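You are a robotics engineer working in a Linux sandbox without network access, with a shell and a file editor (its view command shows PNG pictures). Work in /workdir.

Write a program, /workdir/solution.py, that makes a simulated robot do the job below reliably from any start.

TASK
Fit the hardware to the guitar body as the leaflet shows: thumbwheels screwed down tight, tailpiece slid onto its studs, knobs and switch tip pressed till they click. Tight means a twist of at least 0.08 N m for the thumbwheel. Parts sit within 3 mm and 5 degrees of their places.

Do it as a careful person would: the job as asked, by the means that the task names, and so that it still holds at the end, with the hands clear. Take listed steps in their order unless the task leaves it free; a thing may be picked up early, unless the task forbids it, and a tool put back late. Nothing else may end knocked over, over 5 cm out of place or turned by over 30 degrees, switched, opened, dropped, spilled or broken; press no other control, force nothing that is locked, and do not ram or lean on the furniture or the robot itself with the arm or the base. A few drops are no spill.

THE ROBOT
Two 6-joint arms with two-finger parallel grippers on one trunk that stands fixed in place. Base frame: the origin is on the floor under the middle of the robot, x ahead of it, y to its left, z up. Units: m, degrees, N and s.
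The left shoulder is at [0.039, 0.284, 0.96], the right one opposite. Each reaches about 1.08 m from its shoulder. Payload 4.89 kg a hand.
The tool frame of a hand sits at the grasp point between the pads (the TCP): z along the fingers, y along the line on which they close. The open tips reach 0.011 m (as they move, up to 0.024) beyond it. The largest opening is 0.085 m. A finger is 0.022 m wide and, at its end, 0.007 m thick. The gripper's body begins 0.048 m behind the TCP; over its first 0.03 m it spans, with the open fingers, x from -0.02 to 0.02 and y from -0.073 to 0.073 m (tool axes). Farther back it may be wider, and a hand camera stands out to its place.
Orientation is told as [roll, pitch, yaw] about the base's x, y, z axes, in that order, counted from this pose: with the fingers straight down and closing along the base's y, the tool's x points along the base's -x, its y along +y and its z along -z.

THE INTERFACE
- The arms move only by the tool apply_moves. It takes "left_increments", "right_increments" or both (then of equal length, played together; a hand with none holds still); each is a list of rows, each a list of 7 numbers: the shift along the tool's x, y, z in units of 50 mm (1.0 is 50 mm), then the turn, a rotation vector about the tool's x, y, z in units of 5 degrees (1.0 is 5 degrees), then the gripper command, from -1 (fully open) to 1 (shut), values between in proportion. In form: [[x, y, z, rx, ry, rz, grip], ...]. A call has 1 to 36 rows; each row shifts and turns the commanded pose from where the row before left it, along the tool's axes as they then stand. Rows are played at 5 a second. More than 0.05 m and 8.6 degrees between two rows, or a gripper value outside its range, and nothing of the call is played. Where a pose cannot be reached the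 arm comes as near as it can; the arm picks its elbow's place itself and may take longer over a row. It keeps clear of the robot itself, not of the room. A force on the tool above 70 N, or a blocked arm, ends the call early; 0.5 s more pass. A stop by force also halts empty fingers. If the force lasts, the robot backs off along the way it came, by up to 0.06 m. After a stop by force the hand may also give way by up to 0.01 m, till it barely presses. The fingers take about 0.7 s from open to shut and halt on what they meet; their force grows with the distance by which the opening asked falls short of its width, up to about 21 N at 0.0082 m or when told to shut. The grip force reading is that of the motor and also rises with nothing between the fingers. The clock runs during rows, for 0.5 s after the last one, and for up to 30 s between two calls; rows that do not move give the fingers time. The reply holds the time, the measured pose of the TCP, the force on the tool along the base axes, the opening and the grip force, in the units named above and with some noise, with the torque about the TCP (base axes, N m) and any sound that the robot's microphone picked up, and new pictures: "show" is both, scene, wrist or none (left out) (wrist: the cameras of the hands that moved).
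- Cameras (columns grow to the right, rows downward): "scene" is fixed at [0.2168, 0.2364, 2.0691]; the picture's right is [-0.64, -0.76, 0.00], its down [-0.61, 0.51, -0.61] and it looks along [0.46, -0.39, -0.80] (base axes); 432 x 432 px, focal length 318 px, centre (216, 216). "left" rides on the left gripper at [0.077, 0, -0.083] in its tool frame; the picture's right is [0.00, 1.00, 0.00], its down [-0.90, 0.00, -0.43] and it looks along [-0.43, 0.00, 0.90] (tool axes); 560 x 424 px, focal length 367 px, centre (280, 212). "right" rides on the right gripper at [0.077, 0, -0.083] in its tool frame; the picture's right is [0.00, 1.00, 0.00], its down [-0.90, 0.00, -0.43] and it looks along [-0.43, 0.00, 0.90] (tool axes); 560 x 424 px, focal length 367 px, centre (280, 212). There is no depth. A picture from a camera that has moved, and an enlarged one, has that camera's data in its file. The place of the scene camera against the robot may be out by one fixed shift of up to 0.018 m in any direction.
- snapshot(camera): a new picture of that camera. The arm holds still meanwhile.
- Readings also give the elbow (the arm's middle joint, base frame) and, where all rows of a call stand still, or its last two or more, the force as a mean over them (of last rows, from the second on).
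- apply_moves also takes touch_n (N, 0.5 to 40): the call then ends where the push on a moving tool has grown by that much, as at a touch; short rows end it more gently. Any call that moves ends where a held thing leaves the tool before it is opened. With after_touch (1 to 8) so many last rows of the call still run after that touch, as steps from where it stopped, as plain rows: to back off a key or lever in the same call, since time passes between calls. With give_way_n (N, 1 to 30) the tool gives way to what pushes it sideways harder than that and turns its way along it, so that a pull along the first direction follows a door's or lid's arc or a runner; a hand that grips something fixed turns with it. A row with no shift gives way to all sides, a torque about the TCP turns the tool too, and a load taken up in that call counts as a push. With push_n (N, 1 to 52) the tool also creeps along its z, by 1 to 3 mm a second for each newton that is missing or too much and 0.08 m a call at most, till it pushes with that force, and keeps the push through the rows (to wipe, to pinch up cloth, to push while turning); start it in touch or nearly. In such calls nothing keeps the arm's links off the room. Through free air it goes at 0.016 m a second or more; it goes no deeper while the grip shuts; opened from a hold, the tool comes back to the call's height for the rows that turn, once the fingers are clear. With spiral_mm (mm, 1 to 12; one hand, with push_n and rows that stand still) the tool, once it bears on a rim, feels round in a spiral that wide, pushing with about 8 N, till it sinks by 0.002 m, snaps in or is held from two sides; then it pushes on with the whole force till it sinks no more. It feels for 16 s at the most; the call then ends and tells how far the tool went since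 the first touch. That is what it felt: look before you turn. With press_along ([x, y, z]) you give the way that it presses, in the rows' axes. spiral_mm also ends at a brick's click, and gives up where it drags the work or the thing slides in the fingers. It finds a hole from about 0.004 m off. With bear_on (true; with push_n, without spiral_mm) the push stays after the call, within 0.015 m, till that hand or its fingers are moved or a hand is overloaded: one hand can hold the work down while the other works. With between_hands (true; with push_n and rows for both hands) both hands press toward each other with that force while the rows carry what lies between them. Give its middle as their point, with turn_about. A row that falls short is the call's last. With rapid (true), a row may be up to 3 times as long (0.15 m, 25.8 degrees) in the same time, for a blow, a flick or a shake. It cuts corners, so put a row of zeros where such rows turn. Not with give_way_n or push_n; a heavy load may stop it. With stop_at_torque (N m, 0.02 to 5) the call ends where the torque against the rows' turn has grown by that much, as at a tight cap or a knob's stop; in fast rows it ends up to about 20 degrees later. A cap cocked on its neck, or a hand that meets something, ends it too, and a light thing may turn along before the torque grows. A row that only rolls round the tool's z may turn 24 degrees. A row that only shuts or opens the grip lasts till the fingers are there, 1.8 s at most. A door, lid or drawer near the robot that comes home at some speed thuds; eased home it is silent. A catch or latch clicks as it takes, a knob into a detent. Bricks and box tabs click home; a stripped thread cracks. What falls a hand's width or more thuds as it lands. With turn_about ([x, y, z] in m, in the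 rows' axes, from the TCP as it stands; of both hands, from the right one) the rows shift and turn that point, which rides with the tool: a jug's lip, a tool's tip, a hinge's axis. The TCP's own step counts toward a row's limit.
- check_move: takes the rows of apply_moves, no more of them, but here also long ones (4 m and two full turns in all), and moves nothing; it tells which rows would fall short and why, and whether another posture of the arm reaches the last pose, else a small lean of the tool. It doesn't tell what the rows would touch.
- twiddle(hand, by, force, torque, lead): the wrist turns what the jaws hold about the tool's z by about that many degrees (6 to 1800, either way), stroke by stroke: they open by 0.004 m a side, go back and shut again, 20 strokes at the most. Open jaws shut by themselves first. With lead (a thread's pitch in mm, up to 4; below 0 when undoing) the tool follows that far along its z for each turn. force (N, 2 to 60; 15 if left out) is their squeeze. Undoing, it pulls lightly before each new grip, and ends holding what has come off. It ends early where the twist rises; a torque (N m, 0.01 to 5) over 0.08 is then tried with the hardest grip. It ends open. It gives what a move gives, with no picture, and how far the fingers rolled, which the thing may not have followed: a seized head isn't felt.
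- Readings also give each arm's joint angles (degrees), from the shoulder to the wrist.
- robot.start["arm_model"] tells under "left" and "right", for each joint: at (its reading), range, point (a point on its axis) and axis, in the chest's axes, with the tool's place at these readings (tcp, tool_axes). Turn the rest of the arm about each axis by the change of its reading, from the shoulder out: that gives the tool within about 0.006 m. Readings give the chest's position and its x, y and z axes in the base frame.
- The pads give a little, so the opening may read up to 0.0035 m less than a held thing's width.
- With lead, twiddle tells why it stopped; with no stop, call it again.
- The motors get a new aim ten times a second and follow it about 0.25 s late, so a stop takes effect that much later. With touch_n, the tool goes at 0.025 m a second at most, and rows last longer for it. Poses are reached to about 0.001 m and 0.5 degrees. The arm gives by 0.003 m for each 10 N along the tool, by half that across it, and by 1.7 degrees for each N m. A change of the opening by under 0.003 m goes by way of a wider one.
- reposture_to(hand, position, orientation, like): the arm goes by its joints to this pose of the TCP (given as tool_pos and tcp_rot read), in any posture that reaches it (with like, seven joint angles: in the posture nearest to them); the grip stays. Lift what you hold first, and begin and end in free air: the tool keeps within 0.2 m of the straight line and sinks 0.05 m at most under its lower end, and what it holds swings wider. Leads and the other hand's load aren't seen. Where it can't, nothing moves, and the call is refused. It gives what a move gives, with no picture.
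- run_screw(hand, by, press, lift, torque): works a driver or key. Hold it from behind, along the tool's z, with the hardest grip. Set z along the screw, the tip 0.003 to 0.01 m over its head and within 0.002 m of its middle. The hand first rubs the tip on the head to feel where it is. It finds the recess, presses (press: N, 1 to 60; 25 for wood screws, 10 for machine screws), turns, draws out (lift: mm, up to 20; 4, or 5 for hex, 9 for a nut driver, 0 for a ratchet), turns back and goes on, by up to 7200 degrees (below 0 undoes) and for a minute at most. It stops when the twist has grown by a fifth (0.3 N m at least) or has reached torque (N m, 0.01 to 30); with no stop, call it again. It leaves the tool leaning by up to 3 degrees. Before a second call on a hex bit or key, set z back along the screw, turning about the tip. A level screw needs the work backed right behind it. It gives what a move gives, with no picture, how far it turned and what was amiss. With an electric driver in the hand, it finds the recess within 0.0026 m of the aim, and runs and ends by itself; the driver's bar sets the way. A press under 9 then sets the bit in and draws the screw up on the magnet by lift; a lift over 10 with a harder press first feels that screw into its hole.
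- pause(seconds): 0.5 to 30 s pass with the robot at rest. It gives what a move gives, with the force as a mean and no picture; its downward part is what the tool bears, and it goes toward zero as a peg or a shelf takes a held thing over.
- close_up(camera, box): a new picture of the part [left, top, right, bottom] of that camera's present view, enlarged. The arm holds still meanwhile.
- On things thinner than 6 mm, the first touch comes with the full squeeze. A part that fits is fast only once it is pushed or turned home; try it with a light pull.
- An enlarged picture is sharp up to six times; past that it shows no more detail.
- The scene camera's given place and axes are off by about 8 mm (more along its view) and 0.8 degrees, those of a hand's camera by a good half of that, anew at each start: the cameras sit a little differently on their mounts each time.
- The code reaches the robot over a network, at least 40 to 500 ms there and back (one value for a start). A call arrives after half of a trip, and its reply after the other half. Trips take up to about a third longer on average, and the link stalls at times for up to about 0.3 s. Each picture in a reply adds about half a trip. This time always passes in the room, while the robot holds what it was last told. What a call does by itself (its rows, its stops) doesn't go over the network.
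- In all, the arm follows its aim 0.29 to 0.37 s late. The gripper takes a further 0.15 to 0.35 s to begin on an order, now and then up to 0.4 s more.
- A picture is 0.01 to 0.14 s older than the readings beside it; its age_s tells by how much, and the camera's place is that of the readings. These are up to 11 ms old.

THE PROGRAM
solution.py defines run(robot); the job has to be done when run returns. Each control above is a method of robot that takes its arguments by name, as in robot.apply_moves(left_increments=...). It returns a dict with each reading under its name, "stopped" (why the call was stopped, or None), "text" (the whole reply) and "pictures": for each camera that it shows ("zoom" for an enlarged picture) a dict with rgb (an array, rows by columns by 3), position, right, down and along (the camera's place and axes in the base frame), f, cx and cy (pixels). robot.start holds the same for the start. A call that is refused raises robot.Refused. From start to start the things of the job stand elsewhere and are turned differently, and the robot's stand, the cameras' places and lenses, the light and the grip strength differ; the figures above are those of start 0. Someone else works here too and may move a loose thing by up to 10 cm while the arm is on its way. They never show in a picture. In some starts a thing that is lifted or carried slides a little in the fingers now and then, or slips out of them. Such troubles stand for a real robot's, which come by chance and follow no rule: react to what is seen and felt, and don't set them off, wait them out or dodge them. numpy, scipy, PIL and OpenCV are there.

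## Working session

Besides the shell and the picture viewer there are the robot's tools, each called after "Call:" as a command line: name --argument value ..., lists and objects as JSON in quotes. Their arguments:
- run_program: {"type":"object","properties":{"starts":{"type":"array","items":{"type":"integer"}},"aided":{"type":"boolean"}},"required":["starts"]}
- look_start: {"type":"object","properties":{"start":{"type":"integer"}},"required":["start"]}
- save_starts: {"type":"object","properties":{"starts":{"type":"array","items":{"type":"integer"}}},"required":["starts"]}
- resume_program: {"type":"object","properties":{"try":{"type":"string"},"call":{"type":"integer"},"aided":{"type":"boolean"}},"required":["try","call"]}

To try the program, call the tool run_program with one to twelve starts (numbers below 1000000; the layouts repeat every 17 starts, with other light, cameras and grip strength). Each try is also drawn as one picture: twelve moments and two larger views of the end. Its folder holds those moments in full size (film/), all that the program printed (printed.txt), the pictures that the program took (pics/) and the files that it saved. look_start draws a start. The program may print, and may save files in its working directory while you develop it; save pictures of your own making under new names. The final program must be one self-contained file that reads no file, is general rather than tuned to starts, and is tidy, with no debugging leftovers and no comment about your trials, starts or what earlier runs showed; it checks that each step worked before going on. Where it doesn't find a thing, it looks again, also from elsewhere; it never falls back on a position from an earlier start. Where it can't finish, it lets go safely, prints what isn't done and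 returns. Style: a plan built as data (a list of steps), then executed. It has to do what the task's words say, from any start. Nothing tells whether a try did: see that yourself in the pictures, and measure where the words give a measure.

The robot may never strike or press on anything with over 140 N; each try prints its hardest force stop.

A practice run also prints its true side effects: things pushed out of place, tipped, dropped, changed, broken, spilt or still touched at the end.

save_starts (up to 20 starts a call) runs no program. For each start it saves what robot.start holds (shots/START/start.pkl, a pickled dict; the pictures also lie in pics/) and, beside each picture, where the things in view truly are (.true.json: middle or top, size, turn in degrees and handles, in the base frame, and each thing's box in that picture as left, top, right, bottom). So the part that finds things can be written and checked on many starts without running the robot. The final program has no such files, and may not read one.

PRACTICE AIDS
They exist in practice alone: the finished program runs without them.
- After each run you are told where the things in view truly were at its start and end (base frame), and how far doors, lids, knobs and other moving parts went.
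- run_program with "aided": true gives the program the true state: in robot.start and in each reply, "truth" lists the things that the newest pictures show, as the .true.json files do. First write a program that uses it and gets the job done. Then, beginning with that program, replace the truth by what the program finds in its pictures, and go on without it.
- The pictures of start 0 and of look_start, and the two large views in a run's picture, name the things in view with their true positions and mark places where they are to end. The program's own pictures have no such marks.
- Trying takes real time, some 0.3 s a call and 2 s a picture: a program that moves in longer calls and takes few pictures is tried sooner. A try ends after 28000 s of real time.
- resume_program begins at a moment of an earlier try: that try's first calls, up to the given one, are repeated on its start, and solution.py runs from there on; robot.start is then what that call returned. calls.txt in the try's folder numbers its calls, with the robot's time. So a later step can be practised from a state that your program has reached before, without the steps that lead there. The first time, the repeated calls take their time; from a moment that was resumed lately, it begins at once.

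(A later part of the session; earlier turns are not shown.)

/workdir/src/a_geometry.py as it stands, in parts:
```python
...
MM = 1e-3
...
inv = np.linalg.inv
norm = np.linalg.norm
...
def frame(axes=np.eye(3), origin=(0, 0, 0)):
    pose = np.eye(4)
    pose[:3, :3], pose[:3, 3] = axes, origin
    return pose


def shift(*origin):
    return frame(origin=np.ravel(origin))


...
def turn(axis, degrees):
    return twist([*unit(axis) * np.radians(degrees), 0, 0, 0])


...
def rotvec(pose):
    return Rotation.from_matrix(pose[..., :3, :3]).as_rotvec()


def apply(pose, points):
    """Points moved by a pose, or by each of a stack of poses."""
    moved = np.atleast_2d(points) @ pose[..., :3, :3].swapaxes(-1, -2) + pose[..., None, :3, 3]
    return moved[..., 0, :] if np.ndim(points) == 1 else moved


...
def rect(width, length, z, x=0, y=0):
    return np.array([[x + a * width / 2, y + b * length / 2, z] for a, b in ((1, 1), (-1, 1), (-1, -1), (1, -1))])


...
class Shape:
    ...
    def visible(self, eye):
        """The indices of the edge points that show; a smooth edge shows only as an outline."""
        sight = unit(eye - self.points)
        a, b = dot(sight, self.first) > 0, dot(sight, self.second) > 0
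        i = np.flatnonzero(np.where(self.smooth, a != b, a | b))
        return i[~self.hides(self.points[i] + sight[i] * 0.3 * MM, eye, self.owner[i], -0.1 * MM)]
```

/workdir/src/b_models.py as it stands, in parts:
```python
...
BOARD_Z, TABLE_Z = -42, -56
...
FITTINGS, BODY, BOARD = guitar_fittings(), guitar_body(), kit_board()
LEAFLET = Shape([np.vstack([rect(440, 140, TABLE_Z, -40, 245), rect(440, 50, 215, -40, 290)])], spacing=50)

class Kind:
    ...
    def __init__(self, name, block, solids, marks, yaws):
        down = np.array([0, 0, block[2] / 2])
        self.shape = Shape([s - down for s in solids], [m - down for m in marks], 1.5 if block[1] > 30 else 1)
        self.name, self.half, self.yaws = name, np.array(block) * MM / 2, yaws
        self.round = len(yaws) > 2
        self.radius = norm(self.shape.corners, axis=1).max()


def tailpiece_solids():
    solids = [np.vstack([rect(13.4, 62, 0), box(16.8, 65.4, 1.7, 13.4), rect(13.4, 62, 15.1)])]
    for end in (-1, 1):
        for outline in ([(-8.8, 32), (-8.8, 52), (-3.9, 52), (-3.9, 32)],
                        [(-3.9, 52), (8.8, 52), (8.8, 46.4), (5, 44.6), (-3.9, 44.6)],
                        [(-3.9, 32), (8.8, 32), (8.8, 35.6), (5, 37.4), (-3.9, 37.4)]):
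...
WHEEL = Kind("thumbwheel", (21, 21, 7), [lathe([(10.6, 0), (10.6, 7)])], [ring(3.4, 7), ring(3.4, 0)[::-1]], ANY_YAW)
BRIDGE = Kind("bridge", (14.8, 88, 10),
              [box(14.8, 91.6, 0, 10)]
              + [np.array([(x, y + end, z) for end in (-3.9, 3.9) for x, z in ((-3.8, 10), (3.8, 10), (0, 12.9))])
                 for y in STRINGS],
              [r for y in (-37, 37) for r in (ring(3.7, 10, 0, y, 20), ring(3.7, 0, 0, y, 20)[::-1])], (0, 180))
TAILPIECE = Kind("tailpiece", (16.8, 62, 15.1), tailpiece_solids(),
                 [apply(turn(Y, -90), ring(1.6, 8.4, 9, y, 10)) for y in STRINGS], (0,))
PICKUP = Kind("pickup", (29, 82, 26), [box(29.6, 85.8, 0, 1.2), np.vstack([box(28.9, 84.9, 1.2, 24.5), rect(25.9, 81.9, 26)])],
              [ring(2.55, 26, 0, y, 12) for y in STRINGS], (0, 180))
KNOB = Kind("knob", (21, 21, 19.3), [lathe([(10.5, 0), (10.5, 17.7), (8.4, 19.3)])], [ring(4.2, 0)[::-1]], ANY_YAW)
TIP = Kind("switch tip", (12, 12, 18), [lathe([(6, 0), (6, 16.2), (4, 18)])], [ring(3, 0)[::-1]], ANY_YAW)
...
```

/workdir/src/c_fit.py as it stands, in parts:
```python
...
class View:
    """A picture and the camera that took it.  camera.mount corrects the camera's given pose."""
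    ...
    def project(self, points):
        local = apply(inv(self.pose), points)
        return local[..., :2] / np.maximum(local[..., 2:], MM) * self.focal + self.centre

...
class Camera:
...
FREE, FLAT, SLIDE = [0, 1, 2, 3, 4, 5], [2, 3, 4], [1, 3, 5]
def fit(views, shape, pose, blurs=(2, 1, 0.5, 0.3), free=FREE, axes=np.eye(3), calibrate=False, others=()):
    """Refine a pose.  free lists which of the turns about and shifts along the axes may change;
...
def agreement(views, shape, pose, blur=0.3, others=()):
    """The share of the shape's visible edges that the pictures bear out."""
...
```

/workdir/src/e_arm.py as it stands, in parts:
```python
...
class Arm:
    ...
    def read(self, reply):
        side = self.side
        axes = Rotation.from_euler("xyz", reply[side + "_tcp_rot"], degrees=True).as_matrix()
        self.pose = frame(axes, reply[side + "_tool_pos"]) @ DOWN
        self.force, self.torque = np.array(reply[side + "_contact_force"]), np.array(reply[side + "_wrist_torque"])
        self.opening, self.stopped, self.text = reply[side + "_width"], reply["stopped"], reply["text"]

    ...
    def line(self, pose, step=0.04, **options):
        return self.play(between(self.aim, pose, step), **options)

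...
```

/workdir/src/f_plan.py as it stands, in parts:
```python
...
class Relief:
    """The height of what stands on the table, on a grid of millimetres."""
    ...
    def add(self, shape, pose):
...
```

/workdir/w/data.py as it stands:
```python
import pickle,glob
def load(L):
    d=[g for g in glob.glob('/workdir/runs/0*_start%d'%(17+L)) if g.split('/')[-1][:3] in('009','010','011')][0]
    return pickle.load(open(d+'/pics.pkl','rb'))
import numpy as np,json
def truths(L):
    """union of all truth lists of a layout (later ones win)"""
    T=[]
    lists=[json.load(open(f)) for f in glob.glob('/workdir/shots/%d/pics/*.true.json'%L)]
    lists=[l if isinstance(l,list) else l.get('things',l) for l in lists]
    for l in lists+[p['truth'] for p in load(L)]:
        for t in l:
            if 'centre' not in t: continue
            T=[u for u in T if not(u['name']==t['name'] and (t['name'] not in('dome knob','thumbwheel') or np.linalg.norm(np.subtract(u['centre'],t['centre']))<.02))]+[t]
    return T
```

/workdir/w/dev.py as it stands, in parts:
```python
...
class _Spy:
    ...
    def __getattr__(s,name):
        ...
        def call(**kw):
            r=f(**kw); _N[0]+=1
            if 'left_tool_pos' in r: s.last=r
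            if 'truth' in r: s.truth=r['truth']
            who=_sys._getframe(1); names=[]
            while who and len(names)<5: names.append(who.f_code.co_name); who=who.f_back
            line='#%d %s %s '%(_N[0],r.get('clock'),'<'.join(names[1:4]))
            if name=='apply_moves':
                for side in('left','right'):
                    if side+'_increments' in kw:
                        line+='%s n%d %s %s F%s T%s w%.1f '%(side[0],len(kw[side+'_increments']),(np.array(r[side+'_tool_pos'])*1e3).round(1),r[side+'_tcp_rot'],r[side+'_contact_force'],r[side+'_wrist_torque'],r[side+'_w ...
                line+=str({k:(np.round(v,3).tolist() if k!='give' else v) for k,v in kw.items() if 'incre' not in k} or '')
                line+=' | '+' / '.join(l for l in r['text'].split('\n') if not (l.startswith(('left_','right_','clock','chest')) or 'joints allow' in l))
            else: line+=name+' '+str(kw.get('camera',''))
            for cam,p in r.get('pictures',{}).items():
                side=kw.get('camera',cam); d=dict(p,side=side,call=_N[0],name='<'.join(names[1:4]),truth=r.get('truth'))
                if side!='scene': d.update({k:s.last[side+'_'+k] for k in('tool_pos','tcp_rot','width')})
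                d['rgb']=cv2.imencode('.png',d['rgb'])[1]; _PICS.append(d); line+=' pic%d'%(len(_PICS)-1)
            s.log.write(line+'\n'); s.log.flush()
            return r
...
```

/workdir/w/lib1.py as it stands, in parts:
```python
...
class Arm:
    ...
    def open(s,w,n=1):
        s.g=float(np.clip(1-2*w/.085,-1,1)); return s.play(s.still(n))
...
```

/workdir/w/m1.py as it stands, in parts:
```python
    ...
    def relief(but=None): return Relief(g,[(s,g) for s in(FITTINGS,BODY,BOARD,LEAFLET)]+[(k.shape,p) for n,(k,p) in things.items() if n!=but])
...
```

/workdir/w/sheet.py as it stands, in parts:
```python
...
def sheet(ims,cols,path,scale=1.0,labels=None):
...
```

```bash
cd /workdir/w; cat > off.py <<'E'
import sys,os,time,pickle,glob
os.environ['OPENBLAS_NUM_THREADS']='1'
for f in sorted(glob.glob('/workdir/src/*.py')): exec(compile(open(f).read(),f,'exec'))
np.set_printoptions(precision=2,suppress=True,linewidth=200)
cv2.setNumThreads(1)
from data import load,truths
from sheet import sheet
def show(T): return '%s r%s'%((T[:3,3]*1e3).round(1),np.degrees(rotvec(T)).round(1))
def gtrue(L):
    w=max([t for t in truths(L) if t['name']=='thumbwheel'],key=lambda t:t['centre'][1])['centre']
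    return shift(round(w[0]+.18,3),round(w[1]+.213,3),.796)@turn(Z,-90)
def oldview(p,cam): return View(p,cam,frame(p['R'],p['p']),p['w'])
_C={}
def dataset(L):
    """views by name, with calibrated cameras"""
    o=load(L); g=gtrue(L); f='/workdir/w/cal%d.pkl'%L
    if os.path.exists(f): cams={s:Camera(m,True) for s,m in pickle.load(open(f,'rb')).items()}
    else:
        cams={s:Camera() for s in('left','right')}
        V=[oldview(p,cams[p['side']]) for p in o if p['name']=='cal']
        fit(V,FITTINGS,g,(3,3,2,2,1,1,.5,.3,.3),[],calibrate=True)
        for c in cams.values(): c.calibrated=True
        pickle.dump({s:c.mount for s,c in cams.items()},open(f,'wb'))
    return g,o,cams
def draw(v,items,im=None,col=(0,255,0)):
    im=v.rgb.copy() if im is None else im
    for shape,pose in items:
        i=shape.visible(apply(inv(pose),v.eye))
        for x,y in v.project(apply(pose,shape.points[i])).round().astype(int):
            if 0<=x<im.shape[1] and 0<=y<im.shape[0]: im[y,x]=col
    return im
E
cat > q2.py <<'E'
from off import *
ims=[]
for L in range(17):
    g,o,cams=dataset(L)
    first={}
    for p in o:
        for t in p['truth']:
            if 'centre' in t and t['name'] not in('thumbwheel','dome knob'):
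                c=first.setdefault(t['name'],t['centre'])
                if norm(np.subtract(c,t['centre']))>.002: print(L,'moved',t['name'],c,t['centre']); first[t['name']]=t['centre']
    s=pickle.load(open('/workdir/shots/%d/start.pkl'%L,'rb'))
    ims.append(s['pictures']['scene']['rgb'][130:400,0:300])
print({t['name'] for p in o for t in p['truth']})
sheet(ims,6,'v.png',1)
E
python3 q2.py
```

```text
0 moved folded yellow t-shirt [1.263, -0.46, 0.777] [1.272, -0.467, 0.756]
0 moved folded yellow t-shirt [1.272, -0.467, 0.756] [1.263, -0.46, 0.777]
0 moved folded yellow t-shirt [1.263, -0.46, 0.777] [1.272, -0.467, 0.756]
0 moved folded yellow t-shirt [1.272, -0.467, 0.756] [1.263, -0.46, 0.777]
0 moved folded yellow t-shirt [1.263, -0.46, 0.777] [1.272, -0.467, 0.756]
1 moved folded yellow t-shirt [1.213, -0.56, 0.777] [1.222, -0.567, 0.756]
1 moved folded yellow t-shirt [1.222, -0.567, 0.756] [1.213, -0.56, 0.777]
1 moved folded yellow t-shirt [1.213, -0.56, 0.777] [1.222, -0.567, 0.756]
1 moved folded yellow t-shirt [1.222, -0.567, 0.756] [1.213, -0.56, 0.777]
1 moved folded yellow t-shirt [1.213, -0.56, 0.777] [1.222, -0.567, 0.756]
1 moved folded yellow t-shirt [1.222, -0.567, 0.756] [1.213, -0.56, 0.777]
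1 moved folded yellow t-shirt [1.213, -0.56, 0.777] [1.222, -0.567, 0.756]
1 moved folded yellow t-shirt [1.222, -0.567, 0.756] [1.213, -0.56, 0.777]
1 moved folded yellow t-shirt [1.213, -0.56, 0.777] [1.222, -0.567, 0.756]
1 moved folded yellow t-shirt [1.222, -0.567, 0.756] [1.213, -0.56, 0.777]
1 moved folded yellow t-shirt [1.213, -0.56, 0.777] [1.222, -0.567, 0.756]
1 moved folded yellow t-shirt [1.222, -0.567, 0.756] [1.213, -0.56, 0.777]
1 moved folded yellow t-shirt [1.213, -0.56, 0.777] [1.222, -0.567, 0.756]
2 moved folded yellow t-shirt [1.213, -0.46, 0.777] [1.222, -0.467, 0.756]
2 moved folded yellow t-shirt [1.222, -0.467, 0.756] [1.213, -0.46, 0.777]
2 moved folded yellow t-shirt [1.213, -0.46, 0.777] [1.222, -0.467, 0.756]
2 moved folded yellow t-shirt [1.222, -0.467, 0.756] [1.213, -0.46, 0.777]
2 moved folded yellow t-shirt [1.213, -0.46, 0.777] [1.222, -0.467, 0.756]
3 moved folded yellow t-shirt [1.163, -0.46, 0.777] [1.172, -0.467, 0.756]
3 moved folded yellow t-shirt [1.172, -0.467, 0.756] [1.163, -0.46, 0.777]
3 moved folded yellow t-shirt [1.163, -0.46, 0.777] [1.172, -0.467, 0.756]
3 moved folded yellow t-shirt [1.172, -0.467, 0.756] [1.163, -0.46, 0.777]
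3 moved folded yellow t-shirt [1.163, -0.46, 0.777] [1.172, -0.467, 0.756]
4 moved folded yellow t-shirt [1.213, -0.56, 0.777] [1.222, -0.567, 0.756]
4 moved folded yellow t-shirt [1.222, -0.567, 0.756] [1.213, -0.56, 0.777]
4 moved folded yellow t-shirt [1.213, -0.56, 0.777] [1.222, -0.567, 0.756]
4 moved folded yellow t-shirt [1.222, -0.567, 0.756] [1.213, -0.56, 0.777]
4 moved folded yellow t-shirt [1.213, -0.56, 0.777] [1.222, -0.567, 0.756]
5 moved folded yellow t-shirt [1.163, -0.41, 0.777] [1.172, -0.417, 0.756]
5 moved folded yellow t-shirt [1.172, -0.417, 0.756] [1.163, -0.41, 0.777]
5 moved folded yellow t-shirt [1.163, -0.41, 0.777] [1.172, -0.417, 0.756]
5 moved folded yellow t-shirt [1.172, -0.417, 0.756] [1.163, -0.41, 0.777]
5 moved folded yellow t-shirt [1.163, -0.41, 0.777] [1.172, -0.417, 0.756]
6 moved folded yellow t-shirt [1.163, -0.46, 0.777] [1.172, -0.467, 0.756]
6 moved folded yellow t-shirt [1.172, -0.467, 0.756] [1.163, -0.46, 0.777]
6 moved folded yellow t-shirt [1.163, -0.46, 0.777] [1.172, -0.467, 0.756]
6 moved folded yellow t-shirt [1.172, -0.467, 0.756] [1.163, -0.46, 0.777]
6 moved folded yellow t-shirt [1.163, -0.46, 0.777] [1.172, -0.467, 0.756]
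7 moved folded yellow t-shirt [1.163, -0.46, 0.777] [1.172, -0.467, 0.756]
7 moved folded yellow t-shirt [1.172, -0.467, 0.756] [1.163, -0.46, 0.777]
7 moved folded yellow t-shirt [1.163, -0.46, 0.777] [1.172, -0.467, 0.756]
7 moved folded yellow t-shirt [1.172, -0.467, 0.756] [1.163, -0.46, 0.777]
7 moved folded yellow t-shirt [1.163, -0.46, 0.777] [1.172, -0.467, 0.756]
7 moved folded yellow t-shirt [1.172, -0.467, 0.756] [1.163, -0.46, 0.777]
7 moved folded yellow t-shirt [1.163, -0.46, 0.777] [1.172, -0.467, 0.756]
7 moved folded yellow t-shirt [1.172, -0.467, 0.756] [1.163, -0.46, 0.777]
7 moved folded yellow t-shirt [1.163, -0.46, 0.777] [1.172, -0.467, 0.756]
8 moved folded yellow t-shirt [1.163, -0.51, 0.777] [1.172, -0.517, 0.756]
8 moved folded yellow t-shirt [1.172, -0.517, 0.756] [1.163, -0.51, 0.777]
8 moved folded yellow t-shirt [1.163, -0.51, 0.777] [1.172, -0.517, 0.756]
8 moved folded yellow t-shirt [1.172, -0.517, 0.756] [1.163, -0.51, 0.777]
8 moved folded yellow t-shirt [1.163, -0.51, 0.777] [1.172, -0.517, 0.756]
8 moved folded yellow t-shirt [1.172, -0.517, 0.756] [1.163, -0.51, 0.777]
8 moved folded yellow t-shirt [1.163, -0.51, 0.777] [1.172, -0.517, 0.756]
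9 moved folded yellow t-shirt [1.163, -0.56, 0.777] [1.172, -0.567, 0.756]
9 moved folded yellow t-shirt [1.172, -0.567, 0.756] [1.163, -0.56, 0.777]
9 moved folded yellow t-shirt [1.163, -0.56, 0.777] [1.172, -0.567, 0.756]
9 moved folded yellow t-shirt [1.172, -0.567, 0.756] [1.163, -0.56, 0.777]
9 moved folded yellow t-shirt [1.163, -0.56, 0.777] [1.172, -0.567, 0.756]
9 moved folded yellow t-shirt [1.172, -0.567, 0.756] [1.163, -0.56, 0.777]
9 moved folded yellow t-shirt [1.163, -0.56, 0.777] [1.172, -0.567, 0.756]
9 moved folded yellow t-shirt [1.172, -0.567, 0.756] [1.163, -0.56, 0.777]
9 moved folded yellow t-shirt [1.163, -0.56, 0.777] [1.172, -0.567, 0.756]
10 moved folded yellow t-shirt [1.213, -0.56, 0.777] [1.222, -0.567, 0.756]
10 moved folded yellow t-shirt [1.222, -0.567, 0.756] [1.213, -0.56, 0.777]
10 moved folded yellow t-shirt [1.213, -0.56, 0.777] [1.222, -0.567, 0.756]
10 moved folded yellow t-shirt [1.222, -0.567, 0.756] [1.213, -0.56, 0.777]
10 moved folded yellow t-shirt [1.213, -0.56, 0.777] [1.222, -0.567, 0.756]
10 moved folded yellow t-shirt [1.222, -0.567, 0.756] [1.213, -0.56, 0.777]
10 moved folded yellow t-shirt [1.213, -0.56, 0.777] [1.222, -0.567, 0.756]
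10 moved folded yellow t-shirt [1.222, -0.567, 0.756] [1.213, -0.56, 0.777]
10 moved folded yellow t-shirt [1.213, -0.56, 0.777] [1.222, -0.567, 0.756]
10 moved folded yellow t-shirt [1.222, -0.567, 0.756] [1.213, -0.56, 0.777]
10 moved folded yellow t-shirt [1.213, -0.56, 0.777] [1.222, -0.567, 0.756]
10 moved folded yellow t-shirt [1.222, -0.567, 0.756] [1.213, -0.56, 0.777]
10 moved folded yellow t-shirt [1.213, -0.56, 0.777] [1.222, -0.567, 0.756]
11 moved folded yellow t-shirt [1.213, -0.56, 0.777] [1.222, -0.567, 0.756]
11 moved folded yellow t-shirt [1.222, -0.567, 0.756] [1.213, -0.56, 0.777]
11 moved folded yellow t-shirt [1.213, -0.56, 0.777] [1.222, -0.567, 0.756]
11 moved folded yellow t-shirt [1.222, -0.567, 0.756] [1.213, -0.56, 0.777]
11 moved folded yellow t-shirt [1.213, -0.56, 0.777] [1.222, -0.567, 0.756]
11 moved folded yellow t-shirt [1.222, -0.567, 0.756] [1.213, -0.56, 0.777]
11 moved folded yellow t-shirt [1.213, -0.56, 0.777] [1.222, -0.567, 0.756]
11 moved folded yellow t-shirt [1.222, -0.567, 0.756] [1.213, -0.56, 0.777]
11 moved folded yellow t-shirt [1.213, -0.56, 0.777] [1.222, -0.567, 0.756]
12 moved folded yellow t-shirt [1.163, -0.46, 0.777] [1.172, -0.467, 0.756]
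12 moved folded yellow t-shirt [1.172, -0.467, 0.756] [1.163, -0.46, 0.777]
12 moved folded yellow t-shirt [1.163, -0.46, 0.777] [1.172, -0.467, 0.756]
12 moved folded yellow t-shirt [1.172, -0.467, 0.756] [1.163, -0.46, 0.777]
12 moved folded yellow t-shirt [1.163, -0.46, 0.777] [1.172, -0.467, 0.756]
12 moved folded yellow t-shirt [1.172, -0.467, 0.756] [1.163, -0.46, 0.777]
12 moved folded yellow t-shirt [1.163, -0.46, 0.777] [1.172, -0.467, 0.756]
12 moved folded yellow t-shirt [1.172, -0.467, 0.756] [1.163, -0.46, 0.777]
12 moved folded yellow t-shirt [1.163, -0.46, 0.777] [1.172, -0.467, 0.756]
13 moved folded yellow t-shirt [1.163, -0.51, 0.777] [1.172, -0.517, 0.756]
13 moved folded yellow t-shirt [1.172, -0.517, 0.756] [1.163, -0.51, 0.777]
13 moved folded yellow t-shirt [1.163, -0.51, 0.777] [1.172, -0.517, 0.756]
13 moved folded yellow t-shirt [1.172, -0.517, 0.756] [1.163, -0.51, 0.777]
13 moved folded yellow t-shirt [1.163, -0.51, 0.777] [1.172, -0.517, 0.756]
13 moved folded yellow t-shirt [1.172, -0.517, 0.756] [1.163, -0.51, 0.777]
13 moved folded yellow t-shirt [1.163, -0.51, 0.777] [1.172, -0.517, 0.756]
14 moved folded yellow t-shirt [1.213, -0.51, 0.777] [1.222, -0.517, 0.756]
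14 moved folded yellow t-shirt [1.222, -0.517, 0.756] [1.213, -0.51, 0.777]
14 moved folded yellow t-shirt [1.213, -0.51, 0.777] [1.222, -0.517, 0.756]
14 moved folded yellow t-shirt [1.222, -0.517, 0.756] [1.213, -0.51, 0.777]
14 moved folded yellow t-shirt [1.213, -0.51, 0.777] [1.222, -0.517, 0.756]
15 moved folded yellow t-shirt [1.213, -0.61, 0.777] [1.222, -0.617, 0.756]
15 moved folded yellow t-shirt [1.222, -0.617, 0.756] [1.213, -0.61, 0.777]
15 moved folded yellow t-shirt [1.213, -0.61, 0.777] [1.222, -0.617, 0.756]
15 moved folded yellow t-shirt [1.222, -0.617, 0.756] [1.213, -0.61, 0.777]
15 moved folded yellow t-shirt [1.213, -0.61, 0.777] [1.222, -0.617, 0.756]
16 moved folded yellow t-shirt [1.213, -0.46, 0.777] [1.222, -0.467, 0.756]
16 moved folded yellow t-shirt [1.222, -0.467, 0.756] [1.213, -0.46, 0.777]
16 moved folded yellow t-shirt [1.213, -0.46, 0.777] [1.222, -0.467, 0.756]
16 moved folded yellow t-shirt [1.222, -0.467, 0.756] [1.213, -0.46, 0.777]
16 moved folded yellow t-shirt [1.213, -0.46, 0.777] [1.222, -0.467, 0.756]
16 moved folded yellow t-shirt [1.222, -0.467, 0.756] [1.213, -0.46, 0.777]
16 moved folded yellow t-shirt [1.213, -0.46, 0.777] [1.222, -0.467, 0.756]
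16 moved folded yellow t-shirt [1.222, -0.467, 0.756] [1.213, -0.46, 0.777]
16 moved folded yellow t-shirt [1.213, -0.46, 0.777] [1.222, -0.467, 0.756]
16 moved folded yellow t-shirt [1.222, -0.467, 0.756] [1.213, -0.46, 0.777]
16 moved folded yellow t-shirt [1.213, -0.46, 0.777] [1.222, -0.467, 0.756]
16 moved folded yellow t-shirt [1.222, -0.467, 0.756] [1.213, -0.46, 0.777]
16 moved folded yellow t-shirt [1.213, -0.46, 0.777] [1.222, -0.467, 0.756]
{'black pickup', 'guitar body', 'tailpiece', 'silver pickup', 'switch tip', 'pile board', 'blue kit board', 'guitar leaflet', 'cream pickup', 'yellow t-shirt', 'dome knob', 'folded yellow t-shirt', 'saddle bridge', 'thumbwheel'}
```

View /workdir/w/v.png

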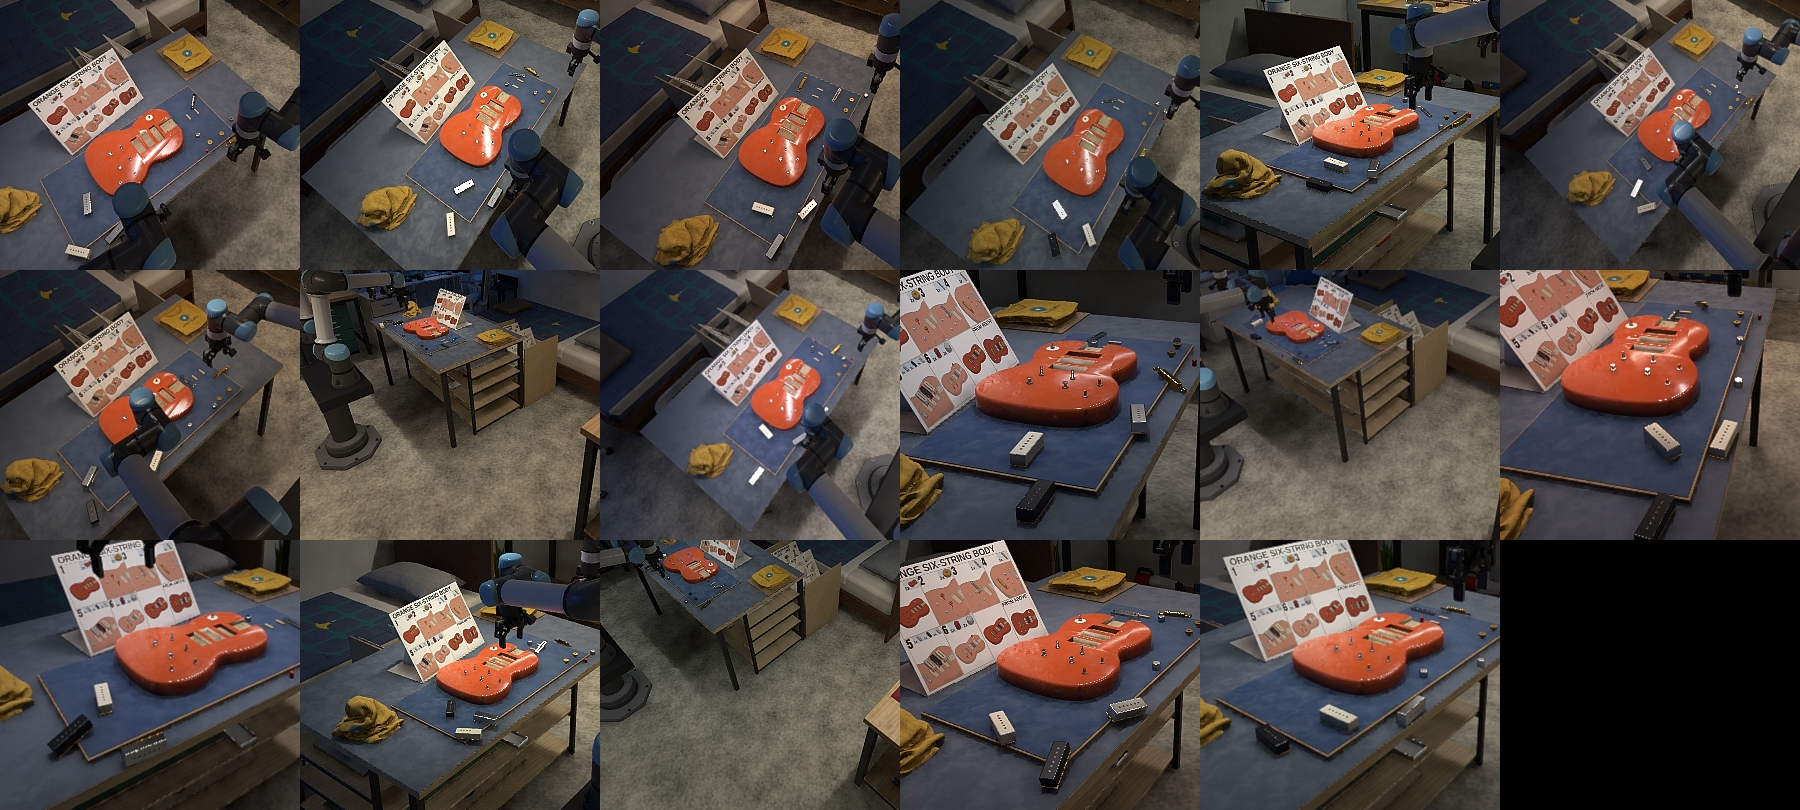

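```bash
cd /workdir/w; cat > ../src/d_search.py <<'E'


# ------------------------------------------------------------------ search

def plan_view(view, image, plane, shape, cell):
    """The image as it falls on a plane, in cells along the plane's x (rows) and y (columns)."""
    lens = np.array([[view.focal, 0, view.centre[0]], [0, view.focal, view.centre[1]], [0, 0, 1]])
    to_picture = lens @ (inv(view.pose) @ plane)[:3, [1, 0, 3]] * [cell, cell, 1]
    return cv2.warpPerspective(image, to_picture, shape[::-1], flags=cv2.INTER_LINEAR | cv2.WARP_INVERSE_MAP)


def find_guitar(views, height):
    """The pose at which the body's outline best covers the orange in the views, and how well it does."""
    cell, plane, size = 0.005, shift(0.1, -1.0, height), (300, 400)
    orange, seen = np.zeros(size, np.float32), np.zeros(size, np.float32)
    for view in views:
        red, green, blue = np.moveaxis(view.log, -1, 0)
        vote = np.where((red - green > 0.55) & (red - blue > 0.7), 1, -0.5).astype(np.float32)
        orange += plan_view(view, vote * view.free, plane, size, cell)
        seen += plan_view(view, view.free.astype(np.float32), plane, size, cell)
    found = []
    for yaw in range(0, 360, 2):
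        inside = np.zeros((125, 125), np.float32)
        for solid in BODY.solids:
            cells = np.rint(apply(turn(Z, yaw), solid)[:, 1::-1] / cell).astype(np.int32) + 62
            cv2.fillConvexPoly(inside, cv2.convexHull(cells), 1)
        pattern = 2 * inside - cv2.dilate(inside, np.ones((11, 11)))
        match = cv2.filter2D(orange / np.maximum(seen, 1), -1, pattern / inside.sum(), borderType=cv2.BORDER_CONSTANT)
        _, score, _, (column, row) = cv2.minMaxLoc(match)
        found.append((score, plane @ shift(row * cell, column * cell, 0) @ turn(Z, yaw)))
    return max(found, key=lambda candidate: candidate[0])[::-1]
E
cat > q3.py <<'E'
from off import *
for L in range(17):
    g,o,cams=dataset(L)
    s=pickle.load(open('/workdir/shots/%d/start.pkl'%L,'rb')); t=time.time()
    p,sc=find_guitar([View(s['pictures']['scene'],Camera())],.796)
    V=[oldview(p,Camera()) for p in o if p['name']=='over'][1:9:4]+[oldview(p,Camera()) for p in o if p['name']=='cal'][:1]
    p2,sc2=find_guitar(V,.796)
    print(L,show(inv(g)@p),round(sc,2),show(inv(g)@p2),round(sc2,2),round(time.time()-t,1))
print([t for t in truths(0) if 'guitar' in t['name'] or 'board' in t['name']])
E
python3 q3.py
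```

```text
0 [-32. -15.   0.] r[ 0.  0. -2.] 0.63 [  3. -10.   0.] r[ 0.  0. -2.] 0.59 2.2
1 [-12. -10.   0.] r[ 0.  0. -0.] 0.66 [ -2. -15.   0.] r[ 0.  0. -2.] 0.57 2.2
2 [-17. -15.   0.] r[ 0.  0. -0.] 0.73 [  3. -10.   0.] r[ 0.  0. -0.] 0.6 2.0
3 [-22. -10.   0.] r[ 0.  0. -2.] 0.63 [ 3. -5.  0.] r[ 0.  0. -0.] 0.54 2.0
4 [-92. -60.   0.] r[0. 0. 2.] 0.61 [ -2. -10.   0.] r[ 0.  0. -2.] 0.57 2.0
5 [-12. -15.   0.] r[ 0.  0. -2.] 0.55 [  3. -15.   0.] r[ 0.  0. -2.] 0.59 2.0
6 [-97.  40.   0.] r[  0.   0. 170.] 0.33 [ -2. -15.   0.] r[ 0.  0. -2.] 0.58 2.0
7 [148. -45.   0.] r[ 0.  0. -2.] 0.8 [ -7. -10.   0.] r[ 0.  0. -2.] 0.57 2.0
8 [  8. -25.   0.] r[ 0.  0. -2.] 0.58 [-2. -5.  0.] r[ 0.  0. -0.] 0.55 2.0
9 [-57. -20.   0.] r[ 0.  0. -0.] 0.7 [-2. -5.  0.] r[ 0.  0. -0.] 0.55 1.9
10 [ 98. -20.   0.] r[ 0.  0. -2.] 0.71 [ -2. -10.   0.] r[ 0.  0. -2.] 0.56 1.9
11 [-32. -15.   0.] r[ 0.  0. -0.] 0.77 [  3. -10.   0.] r[ 0.  0. -2.] 0.57 1.9
12 [-17. -30.   0.] r[0. 0. 2.] 0.76 [ -2. -15.   0.] r[ 0.  0. -2.] 0.55 1.9
13 [ -2. -25.   0.] r[ 0.  0. -0.] 0.75 [ 8. -5.  0.] r[ 0.  0. -0.] 0.55 1.9
14 [28.  5.  0.] r[ 0.  0. -2.] 0.67 [  3. -15.   0.] r[ 0.  0. -2.] 0.56 2.1
15 [-32. -25.   0.] r[ 0.  0. -0.] 0.78 [  3. -10.   0.] r[ 0.  0. -2.] 0.56 2.1
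16 [-17. -40.   0.] r[0. 0. 2.] 0.66 [  3. -10.   0.] r[ 0.  0. -0.] 0.6 2.0
[{'name': 'pile board', 'centre': [1.27, -0.465, 0.743], 'size': [0.24, 0.29, 0.006], 'yaw': -90.0, 'tilt': 0, 'foot_top_z': [0.74, 0.746]}, {'name': 'guitar body', 'centre': [0.935, 0.065, 0.786], 'size': [0.418, 0.305, 0.064], 'yaw': -90.0, 'tilt': 0, 'foot_top_z': [0.754, 0.817]}, {'name': 'blue kit board', 'centre': [0.905, 0.06, 0.753], 'size': [0.79, 0.37, 0.027], 'yaw': -90.0, 'tilt': 0, 'foot_top_z': [0.74, 0.767]}, {'name': 'guitar leaflet', 'centre': [1.237, 0.109, 0.873], 'size': [0.42, 0.193, 0.265], 'yaw': -81.0, 'tilt': 0, 'foot_top_z': [0.74, 1.005]}]
```

```bash
cd /workdir/w; cat > q4.py <<'E'
from off import *
rng=np.random.default_rng(0)
for L in range(17):
    g,o,cams=dataset(L); lf=[t for t in truths(L) if 'leaflet' in t['name']][0]
    out=[]
    for side in('right','left'):
      for tr in range(2):
        cam=Camera(); V=[oldview(p,cam) for p in o if p['name']=='cal' and p['side']==side]
        a=rng.uniform(0,7); p=g@shift(.018*np.cos(a),.018*np.sin(a),0)@turn(Z,rng.choice([-3,3]))
        p=fit(V,BODY,p,(12,10,8,6,4),FLAT); e1=norm((inv(g)@p)[:3,3])*1e3
        p=fit(V,FITTINGS,p,(5,4,3),FLAT)
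        p=fit(V,FITTINGS,p,(3,3,2,2,1,1,.5,.3,.3),[2,3,4,5],calibrate=True)
        out.append('%4.1f>%.1f(%.2f)'%(e1,norm((inv(g)@p)[:3,3])*1e3,agreement(V,FITTINGS,p)))
    print(L,*out,'leaflet',(apply(inv(g),np.array(lf['centre']))*1e3).round(),lf['yaw'],lf['size'])
E
python3 q4.py
```

```text
0  6.7>0.5(0.41)  6.4>0.5(0.41)  7.2>2.0(0.52)  7.3>2.0(0.52) leaflet [-101.  302.   77.] -81.0 [0.42, 0.193, 0.265]
1  3.7>1.0(0.47)  3.7>1.0(0.47)  2.1>1.2(0.45)  2.1>1.2(0.45) leaflet [-83. 286.  77.] -87.0 [0.42, 0.193, 0.265]
2  1.6>0.7(0.51)  1.6>0.7(0.51)  6.0>0.8(0.45)  6.0>0.8(0.45) leaflet [-47. 286.  77.] -94.0 [0.42, 0.193, 0.265]
3  2.9>0.8(0.53)  3.3>0.8(0.53)  9.1>0.1(0.52)  9.1>0.1(0.52) leaflet [-54. 300.  77.] -97.0 [0.42, 0.193, 0.265]
4  4.2>2.3(0.47)  4.2>2.3(0.47)  3.8>1.4(0.47)  3.8>1.4(0.47) leaflet [-41. 267.  77.] -92.0 [0.42, 0.193, 0.265]
5  3.8>0.6(0.50)  4.1>0.6(0.50)  3.8>1.5(0.42)  3.8>1.5(0.42) leaflet [-81. 278.  77.] -87.0 [0.42, 0.193, 0.265]
6 10.2>0.8(0.48) 10.3>0.8(0.48)  6.4>0.5(0.50)  6.3>0.5(0.50) leaflet [-43. 290.  77.] -85.0 [0.42, 0.193, 0.265]
7  2.8>1.2(0.44)  2.8>1.2(0.44)  4.2>1.3(0.44)  4.1>1.3(0.44) leaflet [-145.  292.   77.] -88.0 [0.42, 0.193, 0.265]
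8  3.2>0.7(0.49)  3.2>0.7(0.49)  5.2>0.4(0.48)  5.2>0.4(0.48) leaflet [-80. 294.  77.] -90.0 [0.42, 0.193, 0.265]
9  4.0>0.7(0.41)  3.9>0.7(0.41)  2.8>0.4(0.45)  2.9>0.4(0.45) leaflet [-137.  278.   77.] -88.0 [0.42, 0.193, 0.265]
10  5.8>0.9(0.54)  5.7>0.9(0.54)  2.2>0.6(0.53)  2.2>0.6(0.53) leaflet [ 24. 288.  77.] -99.0 [0.42, 0.193, 0.265]
11  6.2>0.4(0.48)  6.2>0.4(0.48)  4.3>1.5(0.52)  4.3>1.5(0.52) leaflet [  8. 273.  77.] -94.0 [0.42, 0.193, 0.265]
12 14.9>4.8(0.31) 15.7>23.3(0.14)  1.6>0.6(0.52)  1.6>0.6(0.52) leaflet [-104.  296.   77.] -82.0 [0.42, 0.193, 0.265]
13  5.2>0.9(0.47)  5.3>0.9(0.47)  5.4>1.0(0.46)  5.5>1.0(0.46) leaflet [-52. 301.  77.] -85.0 [0.42, 0.193, 0.265]
14  4.9>1.5(0.41)  4.9>1.5(0.41)  3.4>0.6(0.50)  3.4>0.6(0.50) leaflet [-50. 294.  77.] -87.0 [0.42, 0.193, 0.265]
15  5.7>0.7(0.48)  5.7>0.7(0.48)  5.1>1.6(0.41)  5.0>1.6(0.41) leaflet [-166.  290.   77.] -94.0 [0.42, 0.193, 0.265]
16  2.1>0.6(0.51)  2.2>0.6(0.51)  6.3>1.0(0.44)  6.4>1.0(0.44) leaflet [-30. 299.  77.] -96.0 [0.42, 0.193, 0.265]
```

```bash
cd /workdir/w; cat >> ../src/d_search.py <<'E'


class EdgeMap:
    """How well the views bear out a level edge: by height, direction and place on the table."""

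    CELL, STEP, DIRECTIONS, SIZE, LEVELS, RIM = 2 * MM, 3.5 * MM, 8, (580, 270), 28, 26

    def __init__(self, views, guitar, known):
        self.corner = guitar @ shift(-0.63, -0.34, TABLE_Z * MM)
        maps = [self.edges(view, known) for view in views]
        self.strength = np.zeros((self.LEVELS, self.DIRECTIONS, *np.add(self.SIZE, 2 * self.RIM)), np.uint8)
        for level in range(self.LEVELS):
            plane, total = self.corner @ shift(0, 0, level * self.STEP), 0
            for view, layers in zip(views, maps):
                total += np.dstack([plan_view(view, layer, plane, self.SIZE, self.CELL) for layer in layers]).astype(np.uint16)
            mean = (total[..., :-1] + np.float32(25)) / (total[..., -1:] + np.float32(100))
            self.strength[level, :, self.RIM:-self.RIM, self.RIM:-self.RIM] = np.moveaxis(mean * 100, -1, 0)

    def edges(self, view, known):
        """Pictures of the edges in each direction that no known shape explains, and of where that can be told."""
        free = view.free.copy()
        for shape, pose in known:
            i = shape.visible(apply(inv(pose), view.eye))
            lines = [view.project(apply(pose, shape.points[i] + end * MM * shape.tangents[i] * shape.length[i, None]))
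                     for end in (-0.5, 0.5)]
            cv2.polylines(free, list(np.stack(lines, 1).clip(-1e4, 1e4).astype(np.int32)), False, 0, 7)
        v, u = ((g - c).astype(np.float32) / view.focal for g, c in zip(np.indices(free.shape), view.centre[::-1]))
        xx, xy, yy = cv2.split(view.tensor)
        layers = []
        for k in range(self.DIRECTIONS):
            x, y, z = (float(c) for c in (inv(view.pose) @ self.corner @ turn(Z, k * 180 / self.DIRECTIONS))[:3, 0])
            a, b = y - v * z, u * z - x
            energy = (xx * a * a + 2 * xy * a * b + yy * b * b) / (a * a + b * b + 1e-9)
            layers.append(np.maximum(energy - 3 * (xx + yy - energy), 0) / (np.abs(energy) + 0.04 ** 2))
        layers = [(layer * free * 255).clip(0, 255).astype(np.uint8) for layer in layers] + [free * 255]
        return [np.dstack(layers[k:k + 3]) for k in range(0, len(layers), 3)]

    def match(self, shape, pose, levels):
        """The mean strength along a shape's edges, for each level of its foot and each place."""
        i = shape.visible(apply(inv(pose), 0.25 * Z))
        points, tangents = apply(pose, shape.points[i]), shape.tangents[i] @ pose[:3, :3].T
        direction = np.rint(np.arctan2(tangents[:, 1], tangents[:, 0]) / np.pi * self.DIRECTIONS) % self.DIRECTIONS
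        cells = np.c_[points[:, 2] / self.STEP, direction, points[:, :2] / self.CELL + self.RIM]
        cells = np.unique(np.rint(cells[np.abs(tangents[:, 2]) < 0.5]).astype(int), axis=0)
        cells = cells[np.random.default_rng(0).permutation(len(cells))[:90]]
        total = np.zeros((len(levels), *self.SIZE), np.uint16)
        for layer, level in zip(total, levels):
            for z, k, x, y in cells:
                layer += self.strength[min(level + z, self.LEVELS - 1), k, x:x + self.SIZE[0], y:y + self.SIZE[1]]
        return total * np.float32(0.01 / len(cells))

    def candidates(self, kind, relief, count):
        """The likeliest poses of a kind of part that rests on the relief."""
        levels = np.array([0, 2, 4, 6, 16])
        places = apply(self.corner, np.dstack([*np.indices(self.SIZE), np.zeros(self.SIZE)]) * self.CELL)
        ground = (relief.height[relief.cells(places)] - self.corner[2, 3]) / self.STEP
        round_about = np.ones((round(2 * kind.radius / self.CELL),) * 2)
        feet = levels[:, None, None]
        borne = (feet > ground - 4.5) & (feet < cv2.dilate(ground, round_about) + (1 if kind.round else 2.5))
        poses = [shift(0, 0, -apply(pose, kind.shape.corners)[:, 2].min()) @ pose for pose in kind.postures()]
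        best, which = np.zeros(borne.shape, np.float32), np.zeros(borne.shape, np.int16)
        for k, pose in enumerate(poses):
            score = self.match(kind.shape, pose, levels)
            which[score > best] = k
            np.maximum(best, score, out=best)
        best *= borne
        for _ in range(count):
            level, x, y = np.unravel_index(best.argmax(), best.shape)
            yield best[level, x, y], self.corner @ shift(x * self.CELL, y * self.CELL, levels[level] * self.STEP) @ poses[which[level, x, y]]
            best[:, max(x - 7, 0):x + 8, max(y - 7, 0):y + 8] = 0
E
python3 - <<'E'
s=open('/workdir/src/b_models.py').read()
s=s.replace("""        self.radius = norm(self.shape.corners, axis=1).max()
""","""        self.radius = norm(self.shape.corners, axis=1).max()

    def postures(self):
        \"\"\"The ways in which it can lie on a level place, as far as they look different from above.\"\"\"
        if self.round:
            return [frame(), turn(Y, 180)] + [turn(Z, yaw) @ turn(Y, 90) for yaw in range(0, 180, 15)]
        return [turn(Z, yaw) @ turn(Y, roll) for roll in (0, 90, 180) for yaw in range(0, 360 // len(self.yaws), 6)]
""")
s=s.replace("rect(440, 140, TABLE_Z, -40, 245), rect(440, 50, 215, -40, 290)","rect(640, 170, TABLE_Z, -70, 250), rect(640, 60, 215, -70, 305)")
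open('/workdir/src/b_models.py','w').write(s)
E
cat >> off.py <<'E'
KINDS={'pickup':PICKUP,'bridge':BRIDGE,'tailpiece':TAILPIECE,'knob':KNOB,'tip':TIP,'thumbwheel':WHEEL}
def trueparts(L): return [(t['name'],KINDS[t['name'].split()[-1]],np.array(t['centre']),t) for t in truths(L) if t['name'].split()[-1] in KINDS]
E
cat > q5.py <<'E'
from off import *
for L in map(int,sys.argv[1:]):
    g,o,cams=dataset(L); V=[oldview(p,cams[p['side']]) for p in o if p['name']=='over']; t=time.time()
    known=[(s,g) for s in(FITTINGS,BODY,BOARD)]
    E=EdgeMap(V,g,known); R=Relief(g,known); t1=time.time(); TP=trueparts(L); line=[]
    for k in KINDS.values():
        n=sum(kk is k for _,kk,_,_ in TP); s=k.name[:6]+':'
        for sc,p in E.candidates(k,R,n+3):
            d=[(norm((c-p[:3,3])[:2]),nm,kk) for nm,kk,c,_ in TP]; d,nm,kk=min(d,key=lambda x:x[0])
            s+=' %d%s'%(sc*100,'*' if kk is k and d<.008 else nm.split()[-1][0] if d<.055 else '')
        line.append(s)
    print(L,' | '.join(line),'%.1f %.1f'%(t1-t,time.time()-t1),flush=True)
E
(python3 q5.py 0 1 2 3 4 5 6 7 8 > a.txt &  python3 q5.py 9 10 11 12 13 14 15 16 > b.txt; wait); cat a.txt b.txt
```

```text
0 pickup: 65* 64* 60 60 59 57 | bridge: 68 68 68 68 | tailpi: 50 50 50 49 | knob: 70* 69* 64t 59t 50b | switch: 57 53b 52b 51t | thumbw: 58 57 55* 54* 53 2.3 4.0
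1 pickup: 72* 67* 60 60 57 56 | bridge: 70 70 70 65 | tailpi: 52 49 49b 48 | knob: 63* 62t 62t 54* 50p | switch: 66* 53 51 50 | thumbw: 58 54* 54* 50 50 2.1 3.9
2 pickup: 76* 61 60 60t 59 57 | bridge: 77* 67 66 66 | tailpi: 54b 52 52 51 | knob: 65t 63t 49* 48b 48* | switch: 58b 58b 57b 56b | thumbw: 55* 55* 51 51 51 2.1 4.2
3 pickup: 70* 64* 64t 60 60t 59t | bridge: 66 65t 64 63t | tailpi: 56* 50 49 46 | knob: 64t 63t 51b 51t 51* | switch: 57* 53 51t 51b | thumbw: 60* 59t 57* 55t 52k 2.2 4.2
4 pickup: 79* 76* 61 61 59 58 | bridge: 67 66 66 65 | tailpi: 51* 51 50 50 | knob: 64t 63t 54* 51b 45 | switch: 60* 53 52 52b | thumbw: 57* 57* 53 50 50 2.1 4.0
5 pickup: 65* 61 60 60 56 56* | bridge: 66 66 64 63 | tailpi: 52 52 51 49 | knob: 65* 63t 63t 60* 49p | switch: 59* 56b 54 52 | thumbw: 59 57* 55* 51p 50 2.2 4.2
6 pickup: 66* 62* 61 61 60 59 | bridge: 69* 65 64 63 | tailpi: 52* 51 51 50 | knob: 75* 69* 65t 64t 55b | switch: 60* 56b 52 51b | thumbw: 57* 57 57t 55* 53 2.4 4.3
7 pickup: 68* 65* 61 61* 60 56 | bridge: 69 66 66 66 | tailpi: 51* 51 50 49 | knob: 68* 66* 63t 62t 48b | switch: 55* 52 51 51 | thumbw: 59* 57* 55t 52t 51p 2.2 4.2
8 pickup: 71* 69p 63 62 61* 61 | bridge: 69 68 67 66 | tailpi: 54 52 50 50 | knob: 68* 63t 62t 62* 51b | switch: 56p 54* 52 51p | thumbw: 58* 57* 57t 51 49 2.2 3.9
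9 pickup: 76* 61* 59 59* 59 58 | bridge: 67 66 65 65 | tailpi: 49 49 48 48 | knob: 64t 64t 61* 47p 46t | switch: 54 53* 52 51p | thumbw: 59* 57* 57 49 49 2.4 3.9
10 pickup: 80* 64* 61 61 59 59 | bridge: 67 66 65 62 | tailpi: 50 49 49* 49 | knob: 64t 64t 53* 49t 46t | switch: 62* 53 51p 50 | thumbw: 58* 57* 53t 51 50 2.1 3.9
11 pickup: 77* 61 60 60* 60 60* | bridge: 66* 65b 64 64 | tailpi: 49 49 48 48 | knob: 64t 64t 60* 50b 48t | switch: 60* 54b 54b 53b | thumbw: 58* 58t 58* 55 55b 2.2 4.4
12 pickup: 73* 61 60 59 58* 57 | bridge: 65* 62 62 61 | tailpi: 59* 50b 48 48 | knob: 65t 63t 52* 50b 50* | switch: 58* 55b 53b 53 | thumbw: 60* 58 56* 53t 52 2.1 4.8
13 pickup: 63* 62 62 61 61 61 | bridge: 66 64 64 63 | tailpi: 50 49 49 48 | knob: 64t 63t 61* 46b 45p | switch: 60* 51 50k 48 | thumbw: 59* 56* 55 51 49 2.4 4.0
14 pickup: 75* 62* 61 60 60 59 | bridge: 67 67 67 67 | tailpi: 50 49 49 48* | knob: 66t 63t 59* 54* 51b | switch: 59* 53b 51 50 | thumbw: 56* 56* 56 51 51 2.1 4.2
15 pickup: 72* 61 60 60 58 58* | bridge: 67 67 67 66 | tailpi: 55 54 52* 51 | knob: 66* 64* 63t 62t 48t | switch: 55* 51 51b 51 | thumbw: 59* 57* 56t 51 50 2.1 4.0
16 pickup: 80* 61 61* 61 60* 59 | bridge: 68 68 67 64 | tailpi: 52 52 50 50 | knob: 67* 64t 62t 56* 53b | switch: 57* 52 50 49 | thumbw: 56* 56* 52t 52 50t 2.7 4.2
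```

```bash
cd /workdir/w; cat > q6.py <<'E'
from off import *
L=int(sys.argv[1])
g,o,cams=dataset(L); V=[oldview(p,cams[p['side']]) for p in o if p['name']=='over']; t=time.time()
known=[(s,g) for s in(FITTINGS,BODY,BOARD)]
E=EdgeMap(V,g,known); R=Relief(g,known)
ims=[]
for lev in(4,8):
    im=np.dstack([E.strength[lev].max(0)[26:-26,26:-26]*2.5]*3).clip(0,255).astype(np.uint8); im=cv2.resize(np.ascontiguousarray(im.transpose(1,0,2)),None,fx=2,fy=2)
    ims.append(im)
for k,c in((PICKUP,(255,0,0)),(BRIDGE,(0,255,0)),(TAILPIECE,(255,255,0))):
    for sc,p in E.candidates(k,R,6):
        q=apply(inv(E.corner)@p,k.shape.corners)/MM
        cv2.polylines(ims[1],[cv2.convexHull(q[:,:2].astype(np.int32))],True,c)
sheet(ims,1,'v.png')
E
python3 q6.py 13
```

```text
(no output)
```

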